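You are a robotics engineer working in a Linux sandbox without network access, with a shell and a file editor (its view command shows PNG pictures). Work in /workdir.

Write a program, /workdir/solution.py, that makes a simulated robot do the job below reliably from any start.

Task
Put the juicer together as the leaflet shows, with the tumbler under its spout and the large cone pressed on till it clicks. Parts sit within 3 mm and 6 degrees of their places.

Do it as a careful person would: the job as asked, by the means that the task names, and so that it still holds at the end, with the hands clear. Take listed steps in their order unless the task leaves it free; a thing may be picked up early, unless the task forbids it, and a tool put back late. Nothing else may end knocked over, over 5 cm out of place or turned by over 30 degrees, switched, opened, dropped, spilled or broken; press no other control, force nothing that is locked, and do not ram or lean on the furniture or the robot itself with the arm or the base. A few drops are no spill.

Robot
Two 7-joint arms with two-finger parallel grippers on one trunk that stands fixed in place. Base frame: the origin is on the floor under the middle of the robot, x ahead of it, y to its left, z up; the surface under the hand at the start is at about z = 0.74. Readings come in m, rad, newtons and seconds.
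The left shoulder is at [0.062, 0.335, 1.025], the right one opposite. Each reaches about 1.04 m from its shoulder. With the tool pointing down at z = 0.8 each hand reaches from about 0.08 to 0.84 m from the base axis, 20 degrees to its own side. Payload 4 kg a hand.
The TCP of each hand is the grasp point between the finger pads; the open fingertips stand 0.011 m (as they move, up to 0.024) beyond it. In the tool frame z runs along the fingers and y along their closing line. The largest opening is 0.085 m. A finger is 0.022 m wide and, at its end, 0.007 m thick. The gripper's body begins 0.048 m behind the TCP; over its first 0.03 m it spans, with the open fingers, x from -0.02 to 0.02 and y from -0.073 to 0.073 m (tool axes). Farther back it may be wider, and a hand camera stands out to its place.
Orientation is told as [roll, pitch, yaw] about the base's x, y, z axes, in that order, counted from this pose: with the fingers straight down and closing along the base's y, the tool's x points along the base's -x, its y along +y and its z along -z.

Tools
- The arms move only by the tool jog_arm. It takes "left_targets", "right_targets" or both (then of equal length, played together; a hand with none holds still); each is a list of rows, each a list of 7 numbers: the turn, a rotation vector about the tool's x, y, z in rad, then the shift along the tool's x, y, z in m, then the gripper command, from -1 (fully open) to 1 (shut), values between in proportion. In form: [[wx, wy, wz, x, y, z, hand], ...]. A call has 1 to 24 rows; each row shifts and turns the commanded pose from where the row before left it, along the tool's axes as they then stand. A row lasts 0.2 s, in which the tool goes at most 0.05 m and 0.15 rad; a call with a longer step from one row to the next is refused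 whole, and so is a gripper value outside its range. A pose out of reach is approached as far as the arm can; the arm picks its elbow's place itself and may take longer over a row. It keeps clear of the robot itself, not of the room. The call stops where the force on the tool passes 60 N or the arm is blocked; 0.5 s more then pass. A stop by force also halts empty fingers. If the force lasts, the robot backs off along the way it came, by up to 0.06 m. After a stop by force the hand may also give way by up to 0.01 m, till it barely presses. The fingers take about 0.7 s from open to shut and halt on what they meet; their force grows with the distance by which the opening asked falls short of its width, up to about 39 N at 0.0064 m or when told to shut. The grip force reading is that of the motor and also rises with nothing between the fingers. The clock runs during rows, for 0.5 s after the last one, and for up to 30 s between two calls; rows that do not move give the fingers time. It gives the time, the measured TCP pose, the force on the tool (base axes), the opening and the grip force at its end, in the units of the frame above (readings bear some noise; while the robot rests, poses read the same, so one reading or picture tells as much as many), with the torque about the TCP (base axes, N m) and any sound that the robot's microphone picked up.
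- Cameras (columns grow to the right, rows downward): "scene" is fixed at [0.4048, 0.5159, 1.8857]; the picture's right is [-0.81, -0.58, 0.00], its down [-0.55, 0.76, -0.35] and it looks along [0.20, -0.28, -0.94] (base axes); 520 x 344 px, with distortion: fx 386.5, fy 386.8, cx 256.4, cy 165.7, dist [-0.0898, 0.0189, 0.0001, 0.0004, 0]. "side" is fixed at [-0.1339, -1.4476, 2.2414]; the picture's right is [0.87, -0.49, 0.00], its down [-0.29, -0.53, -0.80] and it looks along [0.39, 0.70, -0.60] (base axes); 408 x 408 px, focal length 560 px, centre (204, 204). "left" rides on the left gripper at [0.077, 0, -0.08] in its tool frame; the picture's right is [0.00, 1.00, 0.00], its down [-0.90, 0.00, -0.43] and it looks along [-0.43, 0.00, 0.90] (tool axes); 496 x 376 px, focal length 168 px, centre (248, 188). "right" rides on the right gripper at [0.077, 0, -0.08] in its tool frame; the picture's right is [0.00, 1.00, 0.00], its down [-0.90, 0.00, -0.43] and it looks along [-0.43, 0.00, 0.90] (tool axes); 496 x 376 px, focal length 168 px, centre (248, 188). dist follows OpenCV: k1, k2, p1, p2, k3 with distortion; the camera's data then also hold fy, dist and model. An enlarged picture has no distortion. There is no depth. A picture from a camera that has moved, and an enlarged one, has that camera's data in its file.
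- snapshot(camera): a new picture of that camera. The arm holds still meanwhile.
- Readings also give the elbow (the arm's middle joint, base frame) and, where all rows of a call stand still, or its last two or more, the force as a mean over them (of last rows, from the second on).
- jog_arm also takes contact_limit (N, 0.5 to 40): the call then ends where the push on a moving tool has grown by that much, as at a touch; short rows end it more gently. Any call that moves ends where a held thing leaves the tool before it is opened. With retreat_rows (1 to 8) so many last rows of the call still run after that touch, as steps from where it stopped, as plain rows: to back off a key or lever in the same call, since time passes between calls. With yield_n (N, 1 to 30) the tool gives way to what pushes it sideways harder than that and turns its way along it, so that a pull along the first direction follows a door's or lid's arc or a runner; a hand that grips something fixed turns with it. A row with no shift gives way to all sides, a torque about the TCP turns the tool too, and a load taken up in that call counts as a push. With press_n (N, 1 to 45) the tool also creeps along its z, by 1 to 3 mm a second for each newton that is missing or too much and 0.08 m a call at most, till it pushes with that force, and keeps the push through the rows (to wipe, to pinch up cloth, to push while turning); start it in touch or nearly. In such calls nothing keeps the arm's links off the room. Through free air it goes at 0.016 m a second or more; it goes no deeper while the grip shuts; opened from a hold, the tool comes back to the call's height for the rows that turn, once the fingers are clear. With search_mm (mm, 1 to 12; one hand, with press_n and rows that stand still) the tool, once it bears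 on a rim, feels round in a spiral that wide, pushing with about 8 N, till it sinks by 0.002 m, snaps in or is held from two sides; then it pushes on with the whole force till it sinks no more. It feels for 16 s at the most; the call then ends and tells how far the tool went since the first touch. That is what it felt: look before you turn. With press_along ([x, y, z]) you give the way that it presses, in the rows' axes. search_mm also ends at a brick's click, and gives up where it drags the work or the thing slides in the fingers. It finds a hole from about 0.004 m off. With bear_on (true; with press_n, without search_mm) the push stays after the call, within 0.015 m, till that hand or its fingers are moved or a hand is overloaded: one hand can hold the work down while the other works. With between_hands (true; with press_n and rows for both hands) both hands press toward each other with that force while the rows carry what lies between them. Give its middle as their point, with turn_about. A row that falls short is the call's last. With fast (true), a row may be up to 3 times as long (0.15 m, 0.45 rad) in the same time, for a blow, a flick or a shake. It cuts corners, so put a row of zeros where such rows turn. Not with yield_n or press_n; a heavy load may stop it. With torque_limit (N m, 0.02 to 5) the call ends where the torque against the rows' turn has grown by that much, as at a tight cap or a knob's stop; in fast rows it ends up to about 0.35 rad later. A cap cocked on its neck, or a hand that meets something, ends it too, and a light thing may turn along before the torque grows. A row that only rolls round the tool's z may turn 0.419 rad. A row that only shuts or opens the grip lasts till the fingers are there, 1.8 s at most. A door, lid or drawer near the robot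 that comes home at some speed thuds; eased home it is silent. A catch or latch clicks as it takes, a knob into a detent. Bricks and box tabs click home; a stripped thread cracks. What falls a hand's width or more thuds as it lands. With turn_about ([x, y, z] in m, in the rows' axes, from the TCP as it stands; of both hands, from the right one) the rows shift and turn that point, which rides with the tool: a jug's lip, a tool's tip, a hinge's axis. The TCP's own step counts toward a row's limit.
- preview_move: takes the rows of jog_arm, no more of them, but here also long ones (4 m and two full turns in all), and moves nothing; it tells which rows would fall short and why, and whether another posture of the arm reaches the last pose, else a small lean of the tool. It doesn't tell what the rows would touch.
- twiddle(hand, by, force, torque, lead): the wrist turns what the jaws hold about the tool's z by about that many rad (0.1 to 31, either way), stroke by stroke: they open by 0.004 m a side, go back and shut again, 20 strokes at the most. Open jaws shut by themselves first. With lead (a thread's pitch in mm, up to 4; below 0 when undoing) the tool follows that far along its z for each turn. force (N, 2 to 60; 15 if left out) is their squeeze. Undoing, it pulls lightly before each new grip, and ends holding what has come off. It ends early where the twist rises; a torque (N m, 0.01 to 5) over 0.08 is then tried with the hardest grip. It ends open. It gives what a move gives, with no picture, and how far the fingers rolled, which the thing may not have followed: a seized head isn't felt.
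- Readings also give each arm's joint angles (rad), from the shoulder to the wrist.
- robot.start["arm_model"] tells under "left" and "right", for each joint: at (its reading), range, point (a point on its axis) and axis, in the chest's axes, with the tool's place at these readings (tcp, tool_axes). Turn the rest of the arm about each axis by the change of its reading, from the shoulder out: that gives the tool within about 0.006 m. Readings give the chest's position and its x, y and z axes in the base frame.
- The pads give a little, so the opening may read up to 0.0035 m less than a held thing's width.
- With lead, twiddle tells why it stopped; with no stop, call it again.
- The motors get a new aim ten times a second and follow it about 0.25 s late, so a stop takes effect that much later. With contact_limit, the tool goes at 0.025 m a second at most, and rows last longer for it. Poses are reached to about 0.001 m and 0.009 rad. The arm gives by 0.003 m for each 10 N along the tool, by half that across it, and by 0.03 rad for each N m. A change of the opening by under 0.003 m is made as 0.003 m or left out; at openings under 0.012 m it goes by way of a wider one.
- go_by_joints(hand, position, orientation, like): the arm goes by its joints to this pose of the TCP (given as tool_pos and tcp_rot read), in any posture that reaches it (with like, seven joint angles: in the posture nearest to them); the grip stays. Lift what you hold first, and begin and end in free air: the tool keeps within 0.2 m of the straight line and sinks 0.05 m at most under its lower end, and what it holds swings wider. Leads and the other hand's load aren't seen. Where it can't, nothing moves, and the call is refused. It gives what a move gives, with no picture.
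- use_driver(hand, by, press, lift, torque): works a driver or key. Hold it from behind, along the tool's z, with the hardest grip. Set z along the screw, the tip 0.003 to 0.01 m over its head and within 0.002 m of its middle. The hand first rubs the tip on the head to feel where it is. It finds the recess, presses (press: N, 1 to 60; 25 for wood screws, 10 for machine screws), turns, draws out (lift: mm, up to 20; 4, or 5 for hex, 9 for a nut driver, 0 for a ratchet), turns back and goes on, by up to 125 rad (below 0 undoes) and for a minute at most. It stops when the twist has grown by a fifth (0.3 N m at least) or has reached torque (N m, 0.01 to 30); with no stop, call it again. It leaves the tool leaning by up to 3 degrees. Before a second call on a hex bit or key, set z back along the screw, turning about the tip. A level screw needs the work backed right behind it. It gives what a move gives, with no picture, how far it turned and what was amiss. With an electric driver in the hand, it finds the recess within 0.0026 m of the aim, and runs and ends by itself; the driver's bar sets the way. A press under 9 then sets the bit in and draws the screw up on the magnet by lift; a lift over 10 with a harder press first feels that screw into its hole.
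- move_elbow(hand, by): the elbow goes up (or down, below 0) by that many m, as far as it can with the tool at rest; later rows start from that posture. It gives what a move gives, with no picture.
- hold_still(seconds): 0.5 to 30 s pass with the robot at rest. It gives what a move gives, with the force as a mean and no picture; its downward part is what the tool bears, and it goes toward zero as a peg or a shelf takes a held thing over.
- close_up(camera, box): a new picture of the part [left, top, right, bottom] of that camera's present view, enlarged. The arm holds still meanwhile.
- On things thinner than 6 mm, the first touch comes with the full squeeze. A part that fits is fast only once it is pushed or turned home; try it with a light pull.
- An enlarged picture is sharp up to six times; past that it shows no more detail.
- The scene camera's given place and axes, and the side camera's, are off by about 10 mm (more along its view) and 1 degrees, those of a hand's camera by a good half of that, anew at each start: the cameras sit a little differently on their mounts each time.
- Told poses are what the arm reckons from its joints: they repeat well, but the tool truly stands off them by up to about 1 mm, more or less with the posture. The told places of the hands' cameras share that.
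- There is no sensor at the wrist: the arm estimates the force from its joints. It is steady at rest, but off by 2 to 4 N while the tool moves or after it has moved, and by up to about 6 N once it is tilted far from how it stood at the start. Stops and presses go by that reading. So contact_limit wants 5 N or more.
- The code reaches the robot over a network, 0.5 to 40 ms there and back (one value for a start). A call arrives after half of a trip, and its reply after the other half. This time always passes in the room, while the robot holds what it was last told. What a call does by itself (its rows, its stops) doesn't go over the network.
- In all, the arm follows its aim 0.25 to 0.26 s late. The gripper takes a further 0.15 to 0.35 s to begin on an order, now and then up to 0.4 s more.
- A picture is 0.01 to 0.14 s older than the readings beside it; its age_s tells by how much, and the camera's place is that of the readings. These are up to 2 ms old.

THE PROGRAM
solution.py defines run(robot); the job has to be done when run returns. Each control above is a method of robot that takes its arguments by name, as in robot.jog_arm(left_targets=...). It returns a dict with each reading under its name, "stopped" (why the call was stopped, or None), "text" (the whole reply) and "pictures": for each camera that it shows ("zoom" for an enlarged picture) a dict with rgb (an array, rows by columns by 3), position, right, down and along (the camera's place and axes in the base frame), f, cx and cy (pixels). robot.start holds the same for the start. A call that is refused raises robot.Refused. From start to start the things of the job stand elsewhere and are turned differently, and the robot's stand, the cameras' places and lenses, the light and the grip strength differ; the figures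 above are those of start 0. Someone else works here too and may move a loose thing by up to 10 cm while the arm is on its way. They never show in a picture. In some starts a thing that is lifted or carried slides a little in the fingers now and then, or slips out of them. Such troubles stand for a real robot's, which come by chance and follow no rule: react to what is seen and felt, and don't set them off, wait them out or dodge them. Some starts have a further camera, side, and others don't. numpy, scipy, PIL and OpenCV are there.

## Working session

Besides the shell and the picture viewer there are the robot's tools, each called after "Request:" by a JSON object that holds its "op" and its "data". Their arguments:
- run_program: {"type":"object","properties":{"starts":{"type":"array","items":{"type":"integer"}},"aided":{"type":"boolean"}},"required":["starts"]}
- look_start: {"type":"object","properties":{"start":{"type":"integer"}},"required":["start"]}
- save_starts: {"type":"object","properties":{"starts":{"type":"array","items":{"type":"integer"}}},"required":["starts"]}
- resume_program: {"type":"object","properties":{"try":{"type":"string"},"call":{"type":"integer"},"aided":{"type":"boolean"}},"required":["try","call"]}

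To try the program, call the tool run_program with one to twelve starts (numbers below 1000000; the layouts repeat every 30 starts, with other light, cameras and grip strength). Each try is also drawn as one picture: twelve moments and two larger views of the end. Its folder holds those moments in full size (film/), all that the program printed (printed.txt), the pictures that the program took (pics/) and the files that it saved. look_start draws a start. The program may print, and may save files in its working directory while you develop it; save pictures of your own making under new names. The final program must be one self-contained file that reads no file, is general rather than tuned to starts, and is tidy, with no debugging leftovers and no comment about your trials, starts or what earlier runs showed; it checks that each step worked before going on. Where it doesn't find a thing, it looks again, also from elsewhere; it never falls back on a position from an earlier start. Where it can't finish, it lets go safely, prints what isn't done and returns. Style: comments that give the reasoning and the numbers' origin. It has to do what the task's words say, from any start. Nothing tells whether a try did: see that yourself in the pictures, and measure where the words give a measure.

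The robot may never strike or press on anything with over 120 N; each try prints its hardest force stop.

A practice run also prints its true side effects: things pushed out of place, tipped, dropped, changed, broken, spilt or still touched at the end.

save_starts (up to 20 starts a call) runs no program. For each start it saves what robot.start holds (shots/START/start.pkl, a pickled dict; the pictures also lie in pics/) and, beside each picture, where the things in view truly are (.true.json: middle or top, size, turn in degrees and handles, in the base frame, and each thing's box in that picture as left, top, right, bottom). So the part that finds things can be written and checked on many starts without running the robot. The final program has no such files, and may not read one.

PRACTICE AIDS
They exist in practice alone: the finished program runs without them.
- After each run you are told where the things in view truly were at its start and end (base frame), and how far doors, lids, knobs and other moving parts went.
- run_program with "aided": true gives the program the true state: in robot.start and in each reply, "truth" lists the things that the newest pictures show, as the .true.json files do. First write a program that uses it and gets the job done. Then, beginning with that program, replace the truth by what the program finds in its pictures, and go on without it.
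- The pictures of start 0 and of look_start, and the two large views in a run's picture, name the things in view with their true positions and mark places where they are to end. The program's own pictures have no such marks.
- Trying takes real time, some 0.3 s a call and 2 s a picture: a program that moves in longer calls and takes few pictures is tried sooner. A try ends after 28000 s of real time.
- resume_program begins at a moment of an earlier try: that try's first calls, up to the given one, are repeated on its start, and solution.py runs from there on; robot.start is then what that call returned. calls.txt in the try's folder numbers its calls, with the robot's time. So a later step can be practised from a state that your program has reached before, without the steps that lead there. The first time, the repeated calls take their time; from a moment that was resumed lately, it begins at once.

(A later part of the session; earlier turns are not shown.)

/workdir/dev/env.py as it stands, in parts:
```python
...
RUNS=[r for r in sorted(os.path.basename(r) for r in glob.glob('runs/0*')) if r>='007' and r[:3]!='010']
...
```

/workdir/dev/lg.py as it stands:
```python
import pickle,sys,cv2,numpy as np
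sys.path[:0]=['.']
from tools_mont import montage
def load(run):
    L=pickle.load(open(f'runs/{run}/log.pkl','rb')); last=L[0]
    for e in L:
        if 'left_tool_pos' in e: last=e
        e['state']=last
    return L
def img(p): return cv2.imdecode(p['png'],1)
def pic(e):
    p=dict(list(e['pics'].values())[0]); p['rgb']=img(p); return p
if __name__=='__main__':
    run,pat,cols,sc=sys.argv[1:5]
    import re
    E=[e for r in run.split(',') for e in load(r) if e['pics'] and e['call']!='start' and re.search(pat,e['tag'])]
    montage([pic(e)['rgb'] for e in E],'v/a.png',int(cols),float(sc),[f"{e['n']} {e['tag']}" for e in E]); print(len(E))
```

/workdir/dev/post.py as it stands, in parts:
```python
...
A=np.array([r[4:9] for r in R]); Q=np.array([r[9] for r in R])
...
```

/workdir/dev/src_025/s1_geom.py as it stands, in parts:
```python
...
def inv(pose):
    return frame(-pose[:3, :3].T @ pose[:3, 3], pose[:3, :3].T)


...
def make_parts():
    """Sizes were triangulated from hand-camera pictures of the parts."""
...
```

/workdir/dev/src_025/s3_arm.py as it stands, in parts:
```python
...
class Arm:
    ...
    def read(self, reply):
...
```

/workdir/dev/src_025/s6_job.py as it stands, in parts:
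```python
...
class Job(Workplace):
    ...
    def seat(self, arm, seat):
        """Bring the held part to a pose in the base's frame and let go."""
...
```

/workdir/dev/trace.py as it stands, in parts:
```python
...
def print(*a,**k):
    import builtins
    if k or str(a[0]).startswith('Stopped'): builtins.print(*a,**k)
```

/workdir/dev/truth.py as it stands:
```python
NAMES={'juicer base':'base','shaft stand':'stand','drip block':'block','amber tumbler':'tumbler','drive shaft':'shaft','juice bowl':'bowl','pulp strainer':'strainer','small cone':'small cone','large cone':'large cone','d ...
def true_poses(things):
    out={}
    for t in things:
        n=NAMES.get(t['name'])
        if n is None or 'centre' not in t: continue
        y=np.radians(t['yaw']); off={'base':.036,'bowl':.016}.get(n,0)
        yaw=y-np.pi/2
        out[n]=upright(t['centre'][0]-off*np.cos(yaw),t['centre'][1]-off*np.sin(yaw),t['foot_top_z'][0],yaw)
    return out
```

```bash
cd /workdir && cat src/s4_plan.py; cat dev/t_ax2.py dev/offs2.py dev/sub.py; ls dev runs | head -150
```

```text
# ---------------------------------------------------------------- choosing hand, grip and lean

SLACK = 0.007       # by which the fingers open to let go
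HOVER = 0.015       # of a part over what it goes on to, before it is lowered
MAX_LEAN = 1.15     # any flatter, and the wrist would be on the table
PAD = 0.009         # from the fingertip back to the point of the pad that bears on a part


def grasp_frame(part, yaw, lean, side):
    """The tool in the part's frame."""
    axes = tool_axes(yaw, lean)
    height = part.tips + 0.011 * abs(np.sin(lean)) + PAD * np.cos(lean)
    return frame(UP * max(height, part.tips + PAD) - axes @ [0, side * part.offset, fingertip(part.width) - PAD], axes)


def grasps_for(part, pose):
    """All grips on the part as it lies. The hand may lean against its axis by as much more as it is tilted."""
    tilt, count = tilt_of(pose), part.faces or 24
    yaws = np.arange(count) * 2 * np.pi / count
    if TOPPLED < tilt < np.pi - TOPPLED:    # its x axis is level then, and the fingers have to close nearly along it
        yaws = np.radians([side + turn for side in (-90, 90) for turn in ((0,) if part.faces else range(-40, 41, 10))])
    leans = [lean for lean in np.radians(np.arange(-180, 181, 5)) if abs(lean) < MAX_LEAN + tilt]
    tools = pose @ np.array([grasp_frame(part, yaw, lean, side) for yaw in yaws for lean in leans
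                             for side in ((-1, 1) if part.offset else (0,))])
    # The fingertips, whose corners are bevelled by 5 mm, must stay above what the part rests on, and still cover it.
    corners = [(i * (0.006 + bevel), j * (part.opening / 2 + 0.007), fingertip(part.width) - bevel, 1)
               for bevel in (0, 0.005) for i in (-1, 1) for j in (-1, 1)]
    rises = np.maximum(0, SHAPES[part.name].lowest(pose) - (tools[:, 2] @ np.transpose(corners)).min(1))
    return np.array([inv(pose) @ raised(tool, rise) for tool, rise in zip(tools, rises) if rise < PAD + 0.002])


def backed(pose, distance):
    return pose @ frame((0, 0, -distance))


def standoff(part):
    """How far the hand stands back from its grip to be clear of the part."""
    return part.height - part.tips + 0.035


@dataclass
class Plan:
    cost: float
    side: str
    part: Part
    grasp: np.ndarray       # the tool in the part's frame
    goal: np.ndarray        # the part where it is set down
    seat: np.ndarray = None     # the same in the base's frame, if it is on the juicer
    shove: bool = False         # the shut fingers push it there


def room(part, grasp, pose, solids, opening):
    """Least clearance of the hand, at its grip on the part and on its way there along the fingers."""
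    own = solids_of([Part("", part.solids[1:], pose=np.eye(4))])
    outline = hand_outline(opening)
    points = np.concatenate([apply(backed(grasp, back), outline) for back in np.linspace(0, standoff(part), 5)])
    body = apply(pose @ grasp, outline[outline[:, 2] < -0.04])
    return min(clearance(apply(pose, points), solids), clearance(points, own) + 0.008, body[:, 2].min() - TABLE - 0.01)


def tightness(space):
    """Price of a clearance. Two millimetres are needed for the errors of sight and reach."""
    return 2 * max(0, 1 - space / 0.014) ** 2 if space > 0.002 else np.inf


def awkwardness(side, poses):
    """Strain of the arm, plus a price for leaning, which is higher with the camera underneath."""
    lean = np.arccos(np.clip(-poses[..., 2, 2], -1, 1))
    return strain(side, poses) + np.where(lean < MAX_LEAN, 2 * lean ** 2, np.inf) + 0.15 * np.maximum(0, -poses[..., 2, 0])


def plan_move(part, start, goals, solids, entry=0.0, loose_turn=0.0, failed=()):
    """The easiest way to take the part from `start` to one of the `goals` in one grip, or None.

    With the fingers upright the arms reach neither the top of the juicer nor the far parts, so the hand may
    lean. `loose_turn` keeps room for a turn at the goal that is only known once the part is in the hand.
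    Grips close to the tool poses in `failed` cost extra.
    """
    grasps, goals, sides = grasps_for(part, start), np.array(goals), list(SIDE)
    taken, set_down = start @ grasps, goals[:, None] @ grasps
    costs = []
    for side in sides:
        cost = awkwardness(side, taken) + strain(side, raised(taken, 0.03)) + awkwardness(side, set_down)
        for turn in {-loose_turn, loose_turn}:
            cost += strain(side, raised((goals @ spin(turn))[:, None] @ grasps, entry + HOVER)) / (1 + (turn != 0))
        for tool in failed:
            cost += 0.5 * (np.linalg.norm(taken - tool, axis=(1, 2)) < 0.7)
        costs.append(cost + 0.1 * np.abs(posture(side, taken).roll - posture(side, set_down).roll))
    costs = np.array(costs)
    least, best, at_start = np.inf, None, {}
    for index in np.argsort(costs, axis=None):
        i, j, k = np.unravel_index(index, costs.shape)
        if costs[i, j, k] >= least:
            break
        if k not in at_start:
            at_start[k] = tightness(room(part, grasps[k], start, solids, part.opening))
        if np.isfinite(at_start[k]):
            cost = costs[i, j, k] + at_start[k] + tightness(room(part, grasps[k], goals[j], solids, part.width + SLACK))
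            if cost < least:
                least, best = cost, Plan(cost, sides[i], part, grasps[k], goals[j])
    return best


def overshot(shift):
    """A hand that pushes or drags has to go a centimetre farther than the part."""
    return shift * (1 + 0.01 / np.linalg.norm(shift))


def plan_shove(part, shift, solids, failed, riders=()):
    """The easiest way to push the part by that shift, or None. Shut fingers need little room and may lean any way."""
    way, heading = shift / np.linalg.norm(shift), np.arctan2(shift[1], shift[0])
    centre, outline, own = apply(part.pose, UP * part.height / 2), hand_outline(0), solids_of([part])
    behind = centre + (((apply(part.pose, part.hull()) - centre) @ way).min() - 0.02) * way
    plans = []
    for lean, quarter in product((np.zeros(3), *ring(0.3, 0, 8), *ring(0.6, 0, 12)), range(4)):
        tool = backed(frame(behind, rot(lean) @ tool_axes(heading + quarter * np.pi / 2, 0)), fingertip(0))
        swept = np.concatenate([apply(tool, outline) + share * overshot(shift) for share in np.linspace(0, 1, 5)])
        rise = rise_to_clear(swept, solids[solids[:, 4] < TABLE + 0.015], 0.003)      # over the table or the base's foot
        if rise > 0.005:
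            continue
        tool = raised(tool, rise)
        path = np.array([raised(tool, 0.04), tool, shifted(tool, overshot(shift))])
        upper = apply(tool, outline[outline[:, 2] < -0.02])     # only the fingertips may touch
        space = min(clearance(swept + UP * rise, solids), clearance(upper + 0.01 * way, own),
                    clearance(upper + 0.025 * way, solids_of(riders)))
        cost = lean @ lean + tightness(space) + 0.5 * sum(np.linalg.norm(tool - other) < 0.7 for other in failed)
        plans += [Plan(cost + strain(side, path).max(), side, part, inv(part.pose) @ tool,
                       shifted(part.pose, overshot(shift)), shove=True) for side in SIDE]
    return min((plan for plan in plans if np.isfinite(plan.cost)), key=lambda plan: plan.cost, default=None)


def seats(part, base):
    """All poses in which the part sits on the juicer."""
    count = part.fits or 24
    return [base.pose @ upright(part.seat[0], 0, part.seat[1], 2 * np.pi * i / count) for i in range(count)]


def easiest(arm, poses, solids, margin=0.015):
    """Of the given tool poses, the clear one that strains the arm least; None if there is none."""
    poses, outline = np.array(poses), arm.outline()
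    costs = strain(arm.side, poses) + 0.05 * np.abs(posture(arm.side, poses).roll) + 0.002 * np.arange(len(poses))
    for i in np.argsort(costs):
        if np.isfinite(costs[i]) and rise_to_clear(apply(poses[i], outline), solids, margin) <= 0:
            return poses[i]
    return None


def viewpoints(target, direction, distance):
    """Tool poses whose camera looks at the target along the direction, rolled every way about it."""
    direction = np.asarray(direction, float) / np.linalg.norm(direction)
    axes = rot(np.cross(-UP, direction) / max(np.hypot(*direction[:2]), 1e-9) * np.arccos(-direction[2])) @ DOWNWARD
    return [frame(target - distance * direction, axes) @ spin(roll) @ inv(CAMERA) for roll in np.arange(24) * np.pi / 12]
exec(open('dev/replay.py').read())
np.set_printoptions(precision=2)
A=[]
for run in [r for r in RUNS if re.search(sys.argv[1],r)]:
    R=Rep(run); L=R.L
    for e in L:
        if not re.search(r'^/attend:tumbler.*confirm:tumbler/sight_juicer',e['tag']) or e['call']!='close_up' or e['belief']['cover'][2,3]<.85: continue
        T=true_poses(e['truth']); J=R.job(e['n'],'tumbler')
        for n in STEPS: J.parts[n].placed=n!='tumbler'
        B=J.base.pose; v=bview(run,e); v2=bview(run,L[e['n']+1]); G=J.group(J.base); tum=J.parts['tumbler']
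        tum.pose,s0=J.fit([v2],tum,[[.008,.008,0,0,0,0]])
        true=(T['tumbler']-T['block'])[:2,3]
        tight=[(SHAPES[p.name],inv(B)@p.pose) for p in G if p.name in ('base','block')]
        loose=[(SHAPES[p.name],p.pose) for p in G if p.name not in ('base','block')]+J.shapes(J.base)
        P1,s1=J.fit([v],J.base,[[0.004, 0.004, 0, 0, 0, 0.01], [0.012, 0.012, 0, 0, 0, 0.1]])
        P2,s2=locate([v],tight,B,[.004,.004,0,0,0,.01],loose,size=.08)
        P3,s3=J.fit([v2],J.base,[[0.004, 0.004, 0, 0, 0, 0]])
        P4,s4=J.fit([v2],J.parts['block'],[[0.004, 0.004, 0, 0, 0, 0]]); P4=shifted(B,P4[:3,3]-apply(B,[.11,0,.014]))
        row=[(tum.pose[:2,3]-apply(P,[.11,0,0])[:2]-true)*1e3 for P in (B,P1,P2,P3,P4)]; A.append(row)
        print(run,*row,np.array([s0,s1,s2,s3,s4]),agreement([v],J.body(J.base),B,J.shapes(J.base))[1,0].round()); break
print(*np.sqrt((np.array(A)**2).mean(0)))
exec(open('dev/env.py').read())
name=sys.argv[1]; A=[]
for run in [r for r in RUNS if re.search(sys.argv[2],r)]:
    L=load(run); S=[e for e in L if re.search(f'seat:{name}',e['tag'])]
    if not S: continue
    last=S[-1]['n']; w=[e for e in L[last-14:last+1] if 'lower' in e['tag']]
    if not w: continue
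    def axis(e):
        T=true_poses(e.get('truth') or [])
        return np.mean([T[n][:2,3] for n in ('base','shaft','small cone','large cone') if n in T and np.linalg.norm((T[n]-T['base'])[:2,3])<.004],0)
    b=next(e for e in L[w[0]['n']::-1] if e['pics']); a=next(e for e in L[w[-1]['n']+1:] if e['pics'])
    try: Tb=true_poses(b['truth']); Ta=true_poses(a['truth']); ax=axis(b); Te=true_poses(L[-1]['truth'])
    except KeyError: continue
    e=w[-1]; s=next(k[:-8] for k in e['kw'] if k.endswith('_targets'))
    hold=inv(toolpose(b['state'],s))@b['belief'][name]; B=a['belief']['base'][:2,3]
    row=[B-ax,(b['belief'][name]-Tb[name])[:2,3],(toolpose(L[w[0]['n']-1],s)@hold)[:2,3]-B,(toolpose(e,s)@hold)[:2,3]-B,(toolpose(L[e['n']+1],s)@hold)[:2,3]-B,Ta[name][:2,3]-ax,Te[name][:2,3]-axis(L[-1])]
    row=np.array(row)*1e3; A.append(row); print(run,s[0],*row)
print('baseerr holderr hover low released after end'); print(*np.mean(A,0)); print(*np.std(A,0))
def sub(f,a,b,n=1):
    f='/workdir/'+f
    s=open(f).read(); assert a in s,(f,a); open(f,'w').write(s.replace(a,b,n))
dev:
K.pkl
best.pkl
bund.py
c1.py
c2.py
c3.py
cal.py
calls.py
clk.py
env.py
fix.pkl
fix2.pkl
g0.py
g1.py
g2.py
hooks.py
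lg.py
mounts.pkl
o1.py
o2.py
o3.py
o4.py
offs.py
offs2.py
ot.py
ov.py
post.py
pr.sh
pts.pkl
replay.py
sab.py
sab2.py
slips.py
spy.py
src_015
src_017
src_019
src_021
src_022
src_023
src_024
src_025
sub.py
sum.py
t0.py
t1.py
t10.py
t11.py
t12.py
t13.py
t14.py
t15.py
t16.py
t17.py
t2.py
t3.py
t4.py
t5.py
t6.py
t7.py
t8.py
t9.py
t_ax.py
t_ax2.py
t_c.py
t_col.py
t_ly.py
t_ly2.py
t_s.py
t_s2.py
t_thr.py
tfall.py
tplan.py
tr.sh
trace.py
truth.py
tshove.py
tsweep.py
tune.py
tune2.py
vis0.py
x1.py
x2.py
x3.py
x4.py
x_lib.py
y1.py
y2.py
y3.py

runs:
002_start0
003_start0
004_start3
005_start3
006_start1
006_start3
006_start5
007_start2
007_start4
007_start5
008_start0
008_start10
008_start3
008_start6
008_start8
008_start9
009_start0
009_start1
009_start11
009_start12
009_start13
009_start14
009_start17
009_start2
009_start4
009_start5
009_start7
009_start9
010_start2
010_start9
011_start2
011_start9
012_start4
012_start9
013_start2
014_start2
014_start4
015_start0
015_start1
015_start3
015_start5
015_start6
015_start9
016_start0
016_start1
016_start10
016_start11
016_start12
016_start13
016_start17
016_start3
016_start4
016_start7
016_start8
016_start9
017_start1
017_start7
018_start0
```

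```bash
cd /workdir && python dev/offs2.py cover '^02[25]' 2>&1 | tail -30; cat dev/replay.py dev/env.py; for r in runs/025_*; do echo $r; tail -1 $r/trace.txt; done
```

```text
022_start60 l [ 1.3 -0.0] [ 1.2 -0.5] [0.4 0.1] [-0.3 -0.0] [-0.3 -0.0] [ 1.0 -0.1] [ 1.0 -0.1]
022_start61 l [1.2 0.7] [ 0.6 -0.2] [-0.9  0.1] [0.1 0.2] [0.1 0.3] [0.0 0.2] [0.0 0.2]
022_start63 l [-0.3 -0.0] [0.3 0.2] [-0.1  0.3] [-0.1  0.3] [-0.1  0.3] [-1.0  0.1] [-1.0  0.1]
022_start66 l [-0.9  0.9] [-1.3  1.1] [-0.7  0.9] [1.6 0.6] [-0.3  0.4] [-1.0  1.1] [-1.0  1.1]
022_start67 l [-0.9  0.0] [-0.5 -1.0] [0.4 0.1] [0.4 0.5] [0.4 0.4] [0.0 1.1] [0.0 1.1]
022_start71 l [1.3 0.8] [1.3 0.3] [ 0.0 -0.3] [0.6 0.0] [ 0.1 -0.3] [0.0 0.1] [0.0 0.1]
022_start73 l [-1.1  0.4] [0.0 0.1] [-0.0 -1.2] [-0.9 -0.6] [-0.6  0.1] [-2.5 -0.6] [-2.5 -0.6]
022_start75 l [-0.1 -0.1] [ 0.3 -0.4] [-0.3  0.3] [-0.1  0.3] [-0.1  0.3] [-1.0 -0.9] [-1.0 -0.9]
022_start77 l [-0.4 -0.0] [ 0.1 -0.6] [-0.2  0.2] [ 1.1 -0.6] [ 0.7 -0.6] [0.1 0.0] [0.1 0.0]
022_start78 l [-1.0 -0.2] [ 0.0 -0.3] [-0.1 -0.2] [-0.4  0.2] [-0.3  0.2] [-1.5 -0.2] [-1.5 -0.2]
022_start79 l [-0.1  1.0] [-0.3  0.2] [ 0.5 -0.9] [1.6 0.1] [1.6 0.1] [0.3 0.0] [0.3 0.0]
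025_start100 l [-0.8  1.5] [ 0.2 -0.5] [-0.6  0.2] [1.3 0.0] [1.0 0.0] [0.0 2.1] [0.0 2.1]
025_start101 l [-2.0 -1.5] [ 0.6 -0.1] [-1.3  0.4] [-0.8  0.9] [-1.0  0.7] [-2.9 -0.1] [-2.9 -0.1]
025_start102 l [-0.5 -0.5] [0.4 1.4] [-0.0  1.0] [ 1.1 -0.1] [0.4 0.1] [-1.0 -1.3] [-1.0 -1.3]
025_start103 l [-0.7  0.0] [ 0.1 -0.6] [-0.1  0.1] [ 0.8 -1.0] [ 0.8 -1.1] [-0.7 -1.1] [-0.7 -1.1]
025_start104 l [-0.0 -1.3] [-0.1 -0.5] [ 0.0 -0.2] [ 1.4 -0.7] [ 0.6 -0.1] [ 0.0 -2.1] [ 0.0 -2.1]
025_start92 l [-0.5 -0.6] [ 0.2 -0.8] [0.2 0.2] [ 0.2 -0.1] [ 0.3 -0.2] [0.0 0.0] [0.0 0.0]
025_start94 l [-0.7 -0.4] [-0.1  0.1] [-0.7  0.6] [-0.9 -0.2] [-1.0 -0.2] [-2.0  0.2] [-2.0  0.7]
025_start95 l [0.2 0.9] [ 0.7 -1.0] [-1.4 -0.5] [-1.5 -1.5] [-1.5 -1.5] [-2.5  0.1] [-2.5  0.1]
025_start96 l [-1.4 -0.2] [0.8 0.9] [0.5 0.1] [0.8 1.6] [-0.4  1.6] [-2.7  0.1] [-2.7  0.1]
025_start97 l [-0.4  0.4] [-0.1  0.1] [0.0 0.5] [0.5 1.1] [-0.5  0.8] [-1.0  1.1] [-1.0  1.1]
025_start98 l [-2.2  0.0] [-0.4 -0.1] [-0.3 -0.5] [0.8 0.3] [ 0.2 -0.4] [-2.0  0.2] [-2.0  0.2]
025_start99 l [ 0.5 -0.6] [-0.2 -0.3] [ 0.8 -0.4] [ 0.4 -0.9] [ 0.2 -1.3] [ 1.0 -1.7] [ 1.0 -1.7]
baseerr holderr hover low released after end
[-0.4  0.0] [ 0.2 -0.1] [-0.2  0.0] [0.3 0.0] [ 0.0 -0.0] [-0.8 -0.1] [-0.8 -0.1]
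[0.9 0.7] [0.5 0.6] [0.6 0.5] [0.8 0.7] [0.7 0.7] [1.1 0.9] [1.1 0.9]
# helpers to rebuild a Job from a logged call
exec(open('dev/env.py').read())
import types
for _f in ('s5_job','s6_job'): exec(compile(open(f'src/{_f}.py').read(),_f,'exec'))
class Rep:
    def __init__(s,run):
        s.run=run; s.L=load(run); s.G={e['kw']['camera']:bview(run,e).table_colour() for e in s.L if e['call']=='close_up' and 'calibrate' in e['tag'] and e['kw']['box'][0]<5}
    def views(s,a,b,pat=''):
        vs=[bview(s.run,e) for e in s.L[a:b+1] if e['call']=='close_up' and re.search(pat,e['tag'])]
        for v in vs: v.grey=s.G[v.side]
        return vs
    def job(s,n,current):
        e=next(e for e in s.L[n:] if 'belief' in e); J=Job(types.SimpleNamespace(start=s.L[0]))
        for m,p in e['belief'].items(): J.parts[m].pose=p; J.parts[m].lost=p is None; J.parts[m].placed=m in ('base',*STEPS[:STEPS.index(current)])
        return J
    def true(s,n,name):
        return next(t for e in s.L[n:] for t in e.get('truth') or [] if e['pics'] and NAMES.get(t['name'])==name)
import sys,time,glob,re,os; sys.path[:0]=['dev','.']
for _f in ('s1_geom','s2_shapes','s2_view','s3_arm','s4_plan'): exec(compile(open(f'src/{_f}.py').read(),_f,'exec'))
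exec(open('dev/truth.py').read())
from lg import load,pic,pickle,montage
np.set_printoptions(precision=1,floatmode="fixed",suppress=True,linewidth=190)
def toolpose(st,s):
    r,pt,y=st[s+'_tcp_rot']; return frame(st[s+'_tool_pos'],rot(UP*y)@rot([0,pt,0])@rot([r,0,0])@DOWNWARD)
MOUNTS=pickle.load(open('dev/mounts.pkl','rb')) if os.path.exists('dev/mounts.pkl') else {}
def mkview(run,e,mask=True,mount=None):
    s=e['kw']['camera']; p=pic(e)
    v=View(p,toolpose(e['state'],s),MOUNTS.get((run,s),CAMERA) if mount is None else mount,e['state'][s+'_finger_gap'] if mask else None)
    v.rgb=p['rgb']; v.e=e; v.run=run; v.side=s; return v
def shots(run,pat): return [e for e in load(run) if e['pics'] and e['call']!='start' and re.search(pat,e['tag'])]
def one(n): return [(SHAPES[n],np.eye(4))]
def draw(v,items,k=2,others=(),gamma=1,mask=True,crop=None):
    im=cv2.resize((255*(v.rgb/255.)**gamma).astype(np.uint8),None,fx=k,fy=k,interpolation=cv2.INTER_CUBIC)
    if mask:
        for c in cv2.findContours(cv2.resize(v.free,None,fx=k,fy=k).round().astype(np.uint8),cv2.RETR_LIST,cv2.CHAIN_APPROX_NONE)[0]: cv2.drawContours(im,[c],0,(0,128,255),1)
    U=[]
    for body,pose in items:
        for u in v.project(v.edges(body,pose,others,400)[0]):
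            U.append(u*k)
            if np.all(np.abs(u)<5000): cv2.circle(im,(int(round((u[0]+.5)*k-.5)),int(round((u[1]+.5)*k-.5))),2,(0,255,0),-1)
    if crop:
        c=(np.min(U,0)+np.max(U,0))/2; h=max(np.ptp(U,axis=0))/2*1.2
        im=cv2.warpAffine(im,np.array([[crop/2/h,0,crop/2-c[0]*crop/2/h],[0,crop/2/h,crop/2-c[1]*crop/2/h]]),(crop,crop),flags=cv2.INTER_AREA)
    return im
def dpose(a,b):
    q=inv(a)@b; return np.r_[q[:3,3]*1e3,np.degrees(rotvec(q[:3,:3]))]
RUNS=[r for r in sorted(os.path.basename(r) for r in glob.glob('runs/0*')) if r>='007' and r[:3]!='010']
def truths(e):
    T=true_poses(e.get('truth') or []); tilt={NAMES.get(t['name']):t.get('tilt',0) for t in e.get('truth') or []}
    return T,tilt
def oth(T,n): return [(SHAPES[m],p) for m,p in T.items() if m!=n]
def bview(run,e):
    return mkview(run,e,mount=e['mounts'][e['kw']['camera']])
BEST=pickle.load(open('dev/best.pkl','rb')) if os.path.exists('dev/best.pkl') else {}
def tview(run,e): return mkview(run,e,mount=BEST.get((run,e['kw']['camera']),e.get('mounts',{}).get(e['kw']['camera'])))
runs/025_start100
 342  502.4  END OK 2.5 real 1063 cpu 93
runs/025_start101
 366  579.9  END OK 2.6 real 1130 cpu 121
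runs/025_start102
 467  779.4  END OK 1.6 real 1359 cpu 131
runs/025_start103
 368  564.0  END OK 1.5 real 1153 cpu 109
runs/025_start104
 330  503.2  END OK 2.5 real 1048 cpu 102
runs/025_start92
 365  554.7  END OK 1.4 real 1137 cpu 106
runs/025_start94
 402  635.8  END OK 2.0 real 1233 cpu 132
runs/025_start95
 353  540.4  END OK 2.0 real 1114 cpu 104
runs/025_start96
 398  609.7  END OK 2.8 real 1192 cpu 113
runs/025_start97
 402  627.1  END OK 1.7 real 1222 cpu 136
runs/025_start98
 380  586.7  END OK 2.1 real 1155 cpu 110
runs/025_start99
 345  515.4  END OK 2.0 real 1077 cpu 97
```

```bash
cd /workdir && cat dev/t_ax.py; cat > dev/t_ax3.py <<'E'
exec(open('dev/replay.py').read())
np.set_printoptions(precision=2)
for run in [r for r in RUNS if re.search(sys.argv[1],r)]:
    L=load(run); out=[]
    for e in L:
        m=re.search(r'seat:([a-z ]+)/sight_juicer',e['tag'])
        if not m or e['call']!='close_up': continue
        n=next(x for x in L[e['n']+1:] if 'belief' in x)
        T=true_poses(e['truth'])
        if 'base' not in T: continue
        ax=np.mean([T[k][:2,3] for k in ('base','shaft','small cone','large cone') if k in T and k!=m[1] and np.linalg.norm((T[k]-T['base'])[:2,3])<.004],0)
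        a,b=(e['belief']['base'][:2,3]-ax)*1e3,(n['belief']['base'][:2,3]-ax)*1e3
        out.append(f"{m[1][:5]} {np.hypot(*a):.1f}"+('' if np.allclose(a,b) else f">{np.hypot(*b):.1f}"))
    print(run,' | '.join(out))
E
python dev/t_ax3.py '^02[25]'; python dev/t_ax.py '^025' 2>&1 | tail -16
```

```text
exec(open('dev/replay.py').read())
np.set_printoptions(precision=2)
D={}
for run in [r for r in RUNS if re.search(sys.argv[1],r)]:
    R=Rep(run); L=R.L
    for e in L:
        m=re.search(r'^/attend:([\w ]+).*(sight_juicer[:\w ]*|confirm:base)$',e['tag'])
        if not m or e['call']!='close_up' or m[1]=='base': continue
        T=true_poses(e['truth'])
        if 'base' not in T: continue
        cur=m[1]
        try: J=R.job(e['n']+1,cur)
        except StopIteration: continue
        if cur=='tumbler' and J.parts['cover'].pose[2,3]>.85:
            cur='end'
            for n in STEPS: J.parts[n].placed=n!='tumbler'
        ax=np.mean([T[n][:2,3] for n in ('base','shaft','small cone','large cone') if n in T and np.linalg.norm((T[n]-T['base'])[:2,3])<.003 and T[n][2,3]<.88],0)
        B=J.base.pose
        if np.linalg.norm(B[:2,3]-ax)>.005: continue
        v=bview(run,e); G=J.group(J.base)
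        tight=[(SHAPES[p.name],upright(p.seat[0],0,p.pose[2,3]-TABLE,yaw_of(inv(B)@p.pose))) for p in G if p.name in ('base','block','shaft','small cone','large cone')]
        loose=[(SHAPES[p.name],p.pose) for p in G if p.name not in ('base','block','shaft','small cone','large cone')]+J.shapes(J.base)
        n=agreement([v],tight,B,loose)[1,0]
        if n<10: P,sh=B,0
        else: P,sh=locate([v],tight,B,[.003,.003,0,0,0,.02],loose,size=.08)
        D.setdefault((cur,'seat' if '/seat' in e['tag'] else 'post' if 'sight' in m[2] else 'pre'),[]).append([*(B[:2,3]-ax)*1e3,*(P[:2,3]-ax)*1e3,sh,n])
for k,v in D.items(): v=np.array(v); print(k,len(v),'old',np.sqrt((v[:,:2]**2).mean(0)),'new',np.sqrt((v[:,2:4]**2).mean(0)),'max',np.array([np.hypot(*v[:,:2].T).max(),np.hypot(*v[:,2:4].T).max()]),np.percentile(v[:,4],[10,50]),np.median(v[:,5]).round())
022_start60 block 1.1 | tumbl 0.3>0.3 | shaft 2.5>1.2 | bowl 0.2 | strai 1.5 | small 1.2 | large 0.9>1.1 | cover 1.3
022_start61 block 1.1>1.3 | tumbl 0.9>0.7 | shaft 0.7>0.8 | bowl 1.1 | strai 1.1 | small 1.1 | large 1.3 | cover 1.4 | tumbl 1.3
022_start63 block 0.9>1.2 | tumbl 0.9>0.5 | shaft 0.4>0.8 | bowl 0.5 | strai 0.9 | small 0.9 | large 1.2 | cover 0.3
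022_start66 block 0.7>0.3 | tumbl 0.7>0.7 | shaft 1.0>1.7 | bowl 0.6 | strai 0.7 | small 0.7 | large 1.6 | cover 1.3
022_start67 block 1.0 | tumbl 1.0>1.1 | shaft 0.5>0.3 | bowl 1.6 | strai 0.8 | small 1.3>1.2 | large 0.6 | cover 0.9
022_start71 block 0.3>0.5 | tumbl 0.9>1.5 | shaft 0.6>1.6 | bowl 0.9 | strai 0.7 | small 0.7 | large 0.5 | cover 1.6
022_start73 block 1.5>0.7 | tumbl 0.6>0.7 | shaft 0.8>0.8 | bowl 0.2 | strai 0.5>0.7 | small 0.7>0.8 | large 1.2>1.1 | cover 1.2
022_start74 block 0.7 | tumbl 0.3>0.6 | shaft 0.3>0.9 | bowl 0.7 | bowl 0.7 | bowl 0.8>0.5
022_start75 block 0.2 | tumbl 0.5>0.6 | shaft 1.1>0.4 | bowl 0.8 | strai 0.7 | small 0.3 | large 0.2 | cover 0.2
022_start77 block 0.7>0.3 | tumbl 0.9>0.1 | shaft 0.7>0.6 | bowl 0.5 | strai 1.0>0.9 | small 0.6 | large 0.2>1.0 | cover 0.4
022_start78 block 0.5>0.4 | tumbl 0.4>0.4 | shaft 0.6>0.4 | bowl 0.8 | strai 0.8 | small 0.3 | large 1.2 | cover 1.0
022_start79 block 0.8 | tumbl 0.9>0.8 | shaft 1.2>1.3 | bowl 1.0 | strai 0.7 | small 1.3 | large 0.7>1.0 | cover 1.0
025_start100 block 0.7>0.7 | tumbl 0.4>0.4 | shaft 0.8>0.7 | bowl 0.8 | strai 0.7 | small 0.7 | large 1.5 | cover 1.7
025_start101 block 0.7>1.4 | tumbl 0.7>1.5 | shaft 0.5>0.5 | bowl 0.3 | strai 1.9 | small 1.6 | large 1.8 | cover 2.5
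025_start102 block 0.8>0.3 | block 1.0 | tumbl 0.9>1.6 | shaft 0.6>0.4 | bowl 0.7 | strai 1.7 | small 0.4>1.2 | large 1.8>0.9 | cover 0.7
025_start103 block 0.9>1.7 | tumbl 0.1>1.2 | shaft 1.1>1.2 | bowl 0.5 | strai 0.9>0.7 | small 0.7 | large 0.5>0.4 | cover 0.7
025_start104 block 0.5 | tumbl 0.8>0.1 | shaft 0.2>0.8 | bowl 0.1 | strai 0.7 | small 1.0>1.5 | large 0.7 | cover 1.3
025_start92 block 1.7 | tumbl 1.6>2.2 | shaft 0.9>0.4 | bowl 0.9 | strai 1.0 | small 1.0 | large 0.9 | cover 0.8
025_start94 block 0.4 | tumbl 0.6>0.5 | shaft 0.4>1.1 | bowl 0.5 | strai 1.0 | small 1.0>0.8 | large 1.3 | cover 0.8
025_start95 block 1.4 | tumbl 1.1>0.6 | shaft 1.3>1.4 | bowl 1.1 | strai 0.4 | small 0.4 | large 1.5 | cover 0.9
025_start96 block 0.7>0.6 | tumbl 1.0>0.8 | shaft 0.9>1.4 | bowl 0.8 | strai 0.8 | small 0.8 | large 0.6 | cover 1.4
025_start97 block 0.6 | tumbl 1.0>0.3 | shaft 0.5>0.6 | bowl 0.3 | strai 1.1 | small 0.9 | large 0.9 | cover 0.5
025_start98 block 2.8>1.4 | tumbl 2.6>2.4 | shaft 2.6>1.8 | bowl 2.7 | strai 2.1 | small 2.1>2.6 | large 1.4 | cover 2.2
025_start99 block 0.6>1.3 | tumbl 0.5>0.3 | shaft 0.5>0.1 | bowl 0.5 | strai 0.8 | small 0.4>0.4 | large 0.6 | cover 0.8
('bowl', 'post') 12 old [0.90 0.57] new [0.83 0.70] max [2.55 2.40] [0.48 0.56] 48.0
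('strainer', 'seat') 12 old [0.86 0.82] new [0.84 0.52] max [2.08 2.21] [0.29 0.37] 45.0
('strainer', 'post') 12 old [0.77 0.82] new [1.15 0.83] max [1.89 2.45] [0.36 0.41] 24.0
('small cone', 'seat') 12 old [0.94 0.75] new [0.96 0.69] max [2.62 2.62] [0.00 0.00] 0.0
('small cone', 'post') 12 old [0.82 0.67] new [0.82 0.67] max [1.79 1.79] [0.00 0.00] 6.0
('large cone', 'seat') 12 old [0.79 0.79] new [0.79 0.80] max [1.79 1.79] [0.00 0.00] 0.0
('large cone', 'post') 12 old [1.07 1.01] new [1.16 0.90] max [2.50 2.33] [0.43 0.50] 12.0
('cover', 'seat') 12 old [1.04 0.85] new [1.04 0.85] max [2.50 2.50] [0.00 0.00] 0.0
('cover', 'post') 12 old [1.04 0.84] new [1.04 0.84] max [2.50 2.50] [0.00 0.00] 6.0
('end', 'post') 12 old [1.04 0.84] new [0.75 0.52] max [2.50 2.02] [0.55 0.62] 34.0
('strainer', 'pre') 10 old [0.92 0.88] new [0.96 0.50] max [2.08 2.76] [0.43 0.50] 62.0
('small cone', 'pre') 8 old [0.97 0.88] new [0.78 0.44] max [2.15 1.85] [0.43 0.49] 54.0
('bowl', 'pre') 5 old [0.43 0.23] new [0.52 0.26] max [0.66 0.96] [0.73 0.75] 185.0
('large cone', 'pre') 6 old [0.97 0.92] new [0.91 0.53] max [1.81 2.00] [0.57 0.59] 74.0
('cover', 'pre') 7 old [1.14 0.49] new [1.06 0.38] max [2.19 2.01] [0.50 0.58] 79.0
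('tumbler', 'pre') 3 old [0.16 0.55] new [0.11 0.54] max [0.84 0.83] [0.81 0.85] 273.0
```

```bash
cd /workdir && cat dev/trace.py | head -80; cat dev/truth.py; cat > dev/fin.py <<'E'
exec(open('dev/env.py').read())
P=make_parts(); A=[]
names=("block","tumbler","shaft","bowl","strainer","small cone","large cone","cover")
print(names)
for run in [r for r in RUNS if re.search(sys.argv[1],r)]:
    L=load(run); T={}
    for e in L[::-1]:
        for k,v in true_poses(e.get('truth') or []).items(): T.setdefault(k,v)
        if len(T)>=10: break
    ax=np.mean([T[n][:2,3] for n in ('base','shaft','small cone','large cone') if np.linalg.norm((T[n]-T['base'])[:2,3])<.004],0)
    B=T['base'].copy(); B[:2,3]=ax
    row=[np.linalg.norm((inv(B)@T[n])[:3,3]-[P[n].seat[0],0,P[n].seat[1]])*1e3 for n in names]
    row+=[np.linalg.norm((T['tumbler']-T['block'])[:2,3])*1e3,np.linalg.norm((T['cover']-T['strainer'])[:2,3])*1e3,np.linalg.norm((T['bowl']-T['strainer'])[:2,3])*1e3]
    print(run,np.array(row)); A.append(row)
print(np.median(A,0))
E
python dev/fin.py '^02[25]'
```

```text
# ---- development tracer
import time as _time, functools as _ft
_TR=open('trace.txt','w'); _DEPTH=[0]; _JOB=[None]; _TRUE={}; _NOW=[0.0]
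np.set_printoptions(precision=1,floatmode="fixed",suppress=True,linewidth=190)
def _say(*a): print(f'{len(LOG)-1:4} {_NOW[0]:6.1f}','  '*_DEPTH[0],*a,file=_TR,flush=True)
_keep=Spy.keep
def _keep2(s,name,kw,rep):
    _keep(s,name,kw,rep); _NOW[0]=rep.get('t',_NOW[0])
    if rep.get('pictures'):
        _TRUE.clear(); _TRUE.update({NAMES.get(t['name']):t for t in rep.get('truth') or []})
        if _JOB[0]: LOG[-1]['belief']={n:p.pose for n,p in _JOB[0].parts.items()}; LOG[-1]['mounts']={s:a.mount for s,a in _JOB[0].arms.items()}
    if rep.get('heard'): _say('HEARD',rep['heard'])
    if name=='jog_arm' and len(kw)==1 and 'click' not in TAG[0]:
        f=np.array(rep[next(iter(kw))[:-8]+'_wrist_force'])
        if np.linalg.norm(f)>12: _say('STOP? force',f,TAG[0][-40:])
    st=rep.get('stopped')
    if st and 'as much as was asked' not in st: _say('STOP',st[:110])
Spy.keep=_keep2
def _err(part,pose=None):
    pose=part.pose if pose is None else pose
    if pose is None: return 'None'
    t=_TRUE.get(part.name); s=f'tilt {np.degrees(tilt_of(pose)):.1f}'
    if not t: return s+f' at {pose[:3,3]*1e3}'
    T=true_poses([t])[part.name]; off={'base':.036,'bowl':.016}.get(part.name,0)
    d=(apply(pose,[off,0,part.height/2])-t['centre'])*1e3
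    per={'base':360,'bowl':360,'block':180,'shaft':60,'small cone':60}.get(part.name)
    return s+f"/{t['tilt']} err {d}"+(f" yaw {wrap(np.degrees(yaw_of(pose)-yaw_of(T)),per):.1f}" if per else '')
def _rel(name):
    if name not in _TRUE or 'base' not in _TRUE: return ''
    T=true_poses([_TRUE[name],_TRUE['base']]); q=inv(T['base'])@T[name]
    return f"TRUE rel {q[:3,3]*1e3} yaw {np.degrees(yaw_of(q)):.0f} tilt {_TRUE[name]['tilt']}"
def _wrap(cls,name,before=None,after=None):
    f=getattr(cls,name)
    @_ft.wraps(f)
    def g(s,*a,**k):
        if isinstance(s,Workplace): _JOB[0]=s
        old=TAG[0]; p=next((x for x in a if isinstance(x,Part)),None) or next((x.load for x in a if isinstance(x,Arm) and x.load),None)
        TAG[0]=old+'/'+name+(':'+p.name if p else '')
        if before: _say(name,before(s,*a,**k)); _DEPTH[0]+=1
        try: r=f(s,*a,**k)
        except Trouble as x:
            if not getattr(x,'told',0): _say('TROUBLE in',name,x); x.told=1
            raise
        finally: TAG[0]=old; _DEPTH[0]-=bool(before)
        if after: _say(name,after(r,s,*a,**k))
        return r
    setattr(cls,name,g)
def _plan(pl): return pl and f'{pl.side} cost {pl.cost:.1f} lean {np.degrees(np.arcsin(pl.grasp[2,0])):.0f} goal {pl.goal[:3,3]*1e3}'
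exec(_HOOKS)
_run=run
def run(robot):
    robot=Spy(robot); t=_time.time()
    try: _run(robot)
    except Exception: traceback.print_exc(); _say(traceback.format_exc())
    robot.snapshot(camera='scene'); bad=[]; worst=0
    for n,p in make_parts().items():
        if n not in STEPS: continue
        if n not in _TRUE or 'base' not in _TRUE: bad.append(n+'?'); continue
        T=true_poses([_TRUE[n],_TRUE['base']]); q=inv(T['base'])@T[n]; d=np.hypot(q[0,3]-p.seat[0],q[1,3])*1e3; worst=max(worst,d)
        if d>3 or abs(q[2,3]-p.seat[1]+.002*(n=='large cone'))>.0011 or _TRUE[n]['tilt']>3: bad.append(n)
    _say('END',bad or 'OK',f'{worst:.1f}','real',round(_time.time()-t),'cpu',round(_time.process_time()))
    dump()
def print(*a,**k):
    import builtins
    if k or str(a[0]).startswith('Stopped'): builtins.print(*a,**k)
NAMES={'juicer base':'base','shaft stand':'stand','drip block':'block','amber tumbler':'tumbler','drive shaft':'shaft','juice bowl':'bowl','pulp strainer':'strainer','small cone':'small cone','large cone':'large cone','dust cover':'cover'}
def true_poses(things):
    out={}
    for t in things:
        n=NAMES.get(t['name'])
        if n is None or 'centre' not in t: continue
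        y=np.radians(t['yaw']); off={'base':.036,'bowl':.016}.get(n,0)
        yaw=y-np.pi/2
        out[n]=upright(t['centre'][0]-off*np.cos(yaw),t['centre'][1]-off*np.sin(yaw),t['foot_top_z'][0],yaw)
    return out
('block', 'tumbler', 'shaft', 'bowl', 'strainer', 'small cone', 'large cone', 'cover')
022_start60 [1.5 1.5 0.1 1.0 1.0 0.1 2.0 1.0 0.0 0.0 1.8]
022_start61 [1.2 1.2 0.2 1.0 1.0 0.2 2.0 0.2 2.2 1.0 0.0]
022_start63 [0.6 0.6 0.1 0.9 0.1 0.1 2.0 1.0 0.0 1.0 0.9]
022_start66 [1.5 1.6 0.1 1.1 0.1 0.1 2.0 1.4 2.2 1.4 1.2]
022_start67 [1.0 1.0 0.1 0.6 1.0 0.1 2.0 1.1 1.4 1.4 1.2]
022_start71 [1.0 1.0 0.1 1.4 1.0 0.1 2.0 0.1 1.4 1.0 1.0]
022_start73 [0.7 1.0 0.8 0.5 1.5 0.6 2.1 2.6 1.0 1.4 1.0]
022_start74 [  0.6   0.6   0.3   3.0 234.8 372.0 225.8 451.8   0.0 617.7 196.3]
022_start75 [1.8 0.8 0.1 0.1 1.0 0.1 2.0 1.4 1.0 1.0 1.0]
022_start77 [0.9 0.8 0.1 0.9 0.1 0.1 2.0 0.1 1.0 0.0 0.8]
022_start78 [1.8 0.9 0.5 0.5 1.5 0.5 2.1 1.5 1.0 0.0 1.0]
022_start79 [1.2 1.2 0.3 0.6 0.3 0.3 2.0 0.3 0.0 0.0 0.6]
025_start100 [0.9 1.4 0.1 0.3 1.1 0.1 2.0 2.1 2.0 1.0 0.8]
025_start101 [0.4 0.8 0.1 1.1 1.9 0.1 2.0 2.9 1.0 1.0 0.9]
025_start102 [1.0 1.3 0.7 0.2 1.3 0.3 2.0 1.7 2.2 1.0 1.5]
025_start103 [0.2 2.0 0.3 0.6 0.7 0.3 2.0 1.3 2.0 1.0 1.0]
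025_start104 [0.9 0.5 0.1 1.0 1.1 0.1 2.0 2.1 1.0 1.0 0.1]
025_start92 [1.5 1.5 0.0 1.0 1.4 0.0 2.0 0.0 1.0 1.4 0.9]
025_start94 [2.0 1.0 0.3 1.1 1.0 0.3 2.0 2.1 1.0 1.4 1.3]
025_start95 [0.8 0.8 0.5 1.0 2.5 0.5 2.1 2.5 0.0 0.0 1.5]
025_start96 [0.5 1.4 0.7 0.8 1.9 0.3 2.0 2.7 1.0 1.4 1.1]
025_start97 [1.0 0.0 0.1 0.3 1.0 0.1 2.0 1.5 1.0 1.0 1.1]
025_start98 [0.1 1.4 0.2 1.0 2.0 0.2 2.0 2.0 1.4 0.0 1.1]
025_start99 [1.1 1.8 0.7 0.2 0.7 0.3 2.0 2.0 1.0 1.4 0.4]
[1.0 1.0 0.2 0.9 1.0 0.2 2.0 1.5 1.0 1.0 1.0]
```

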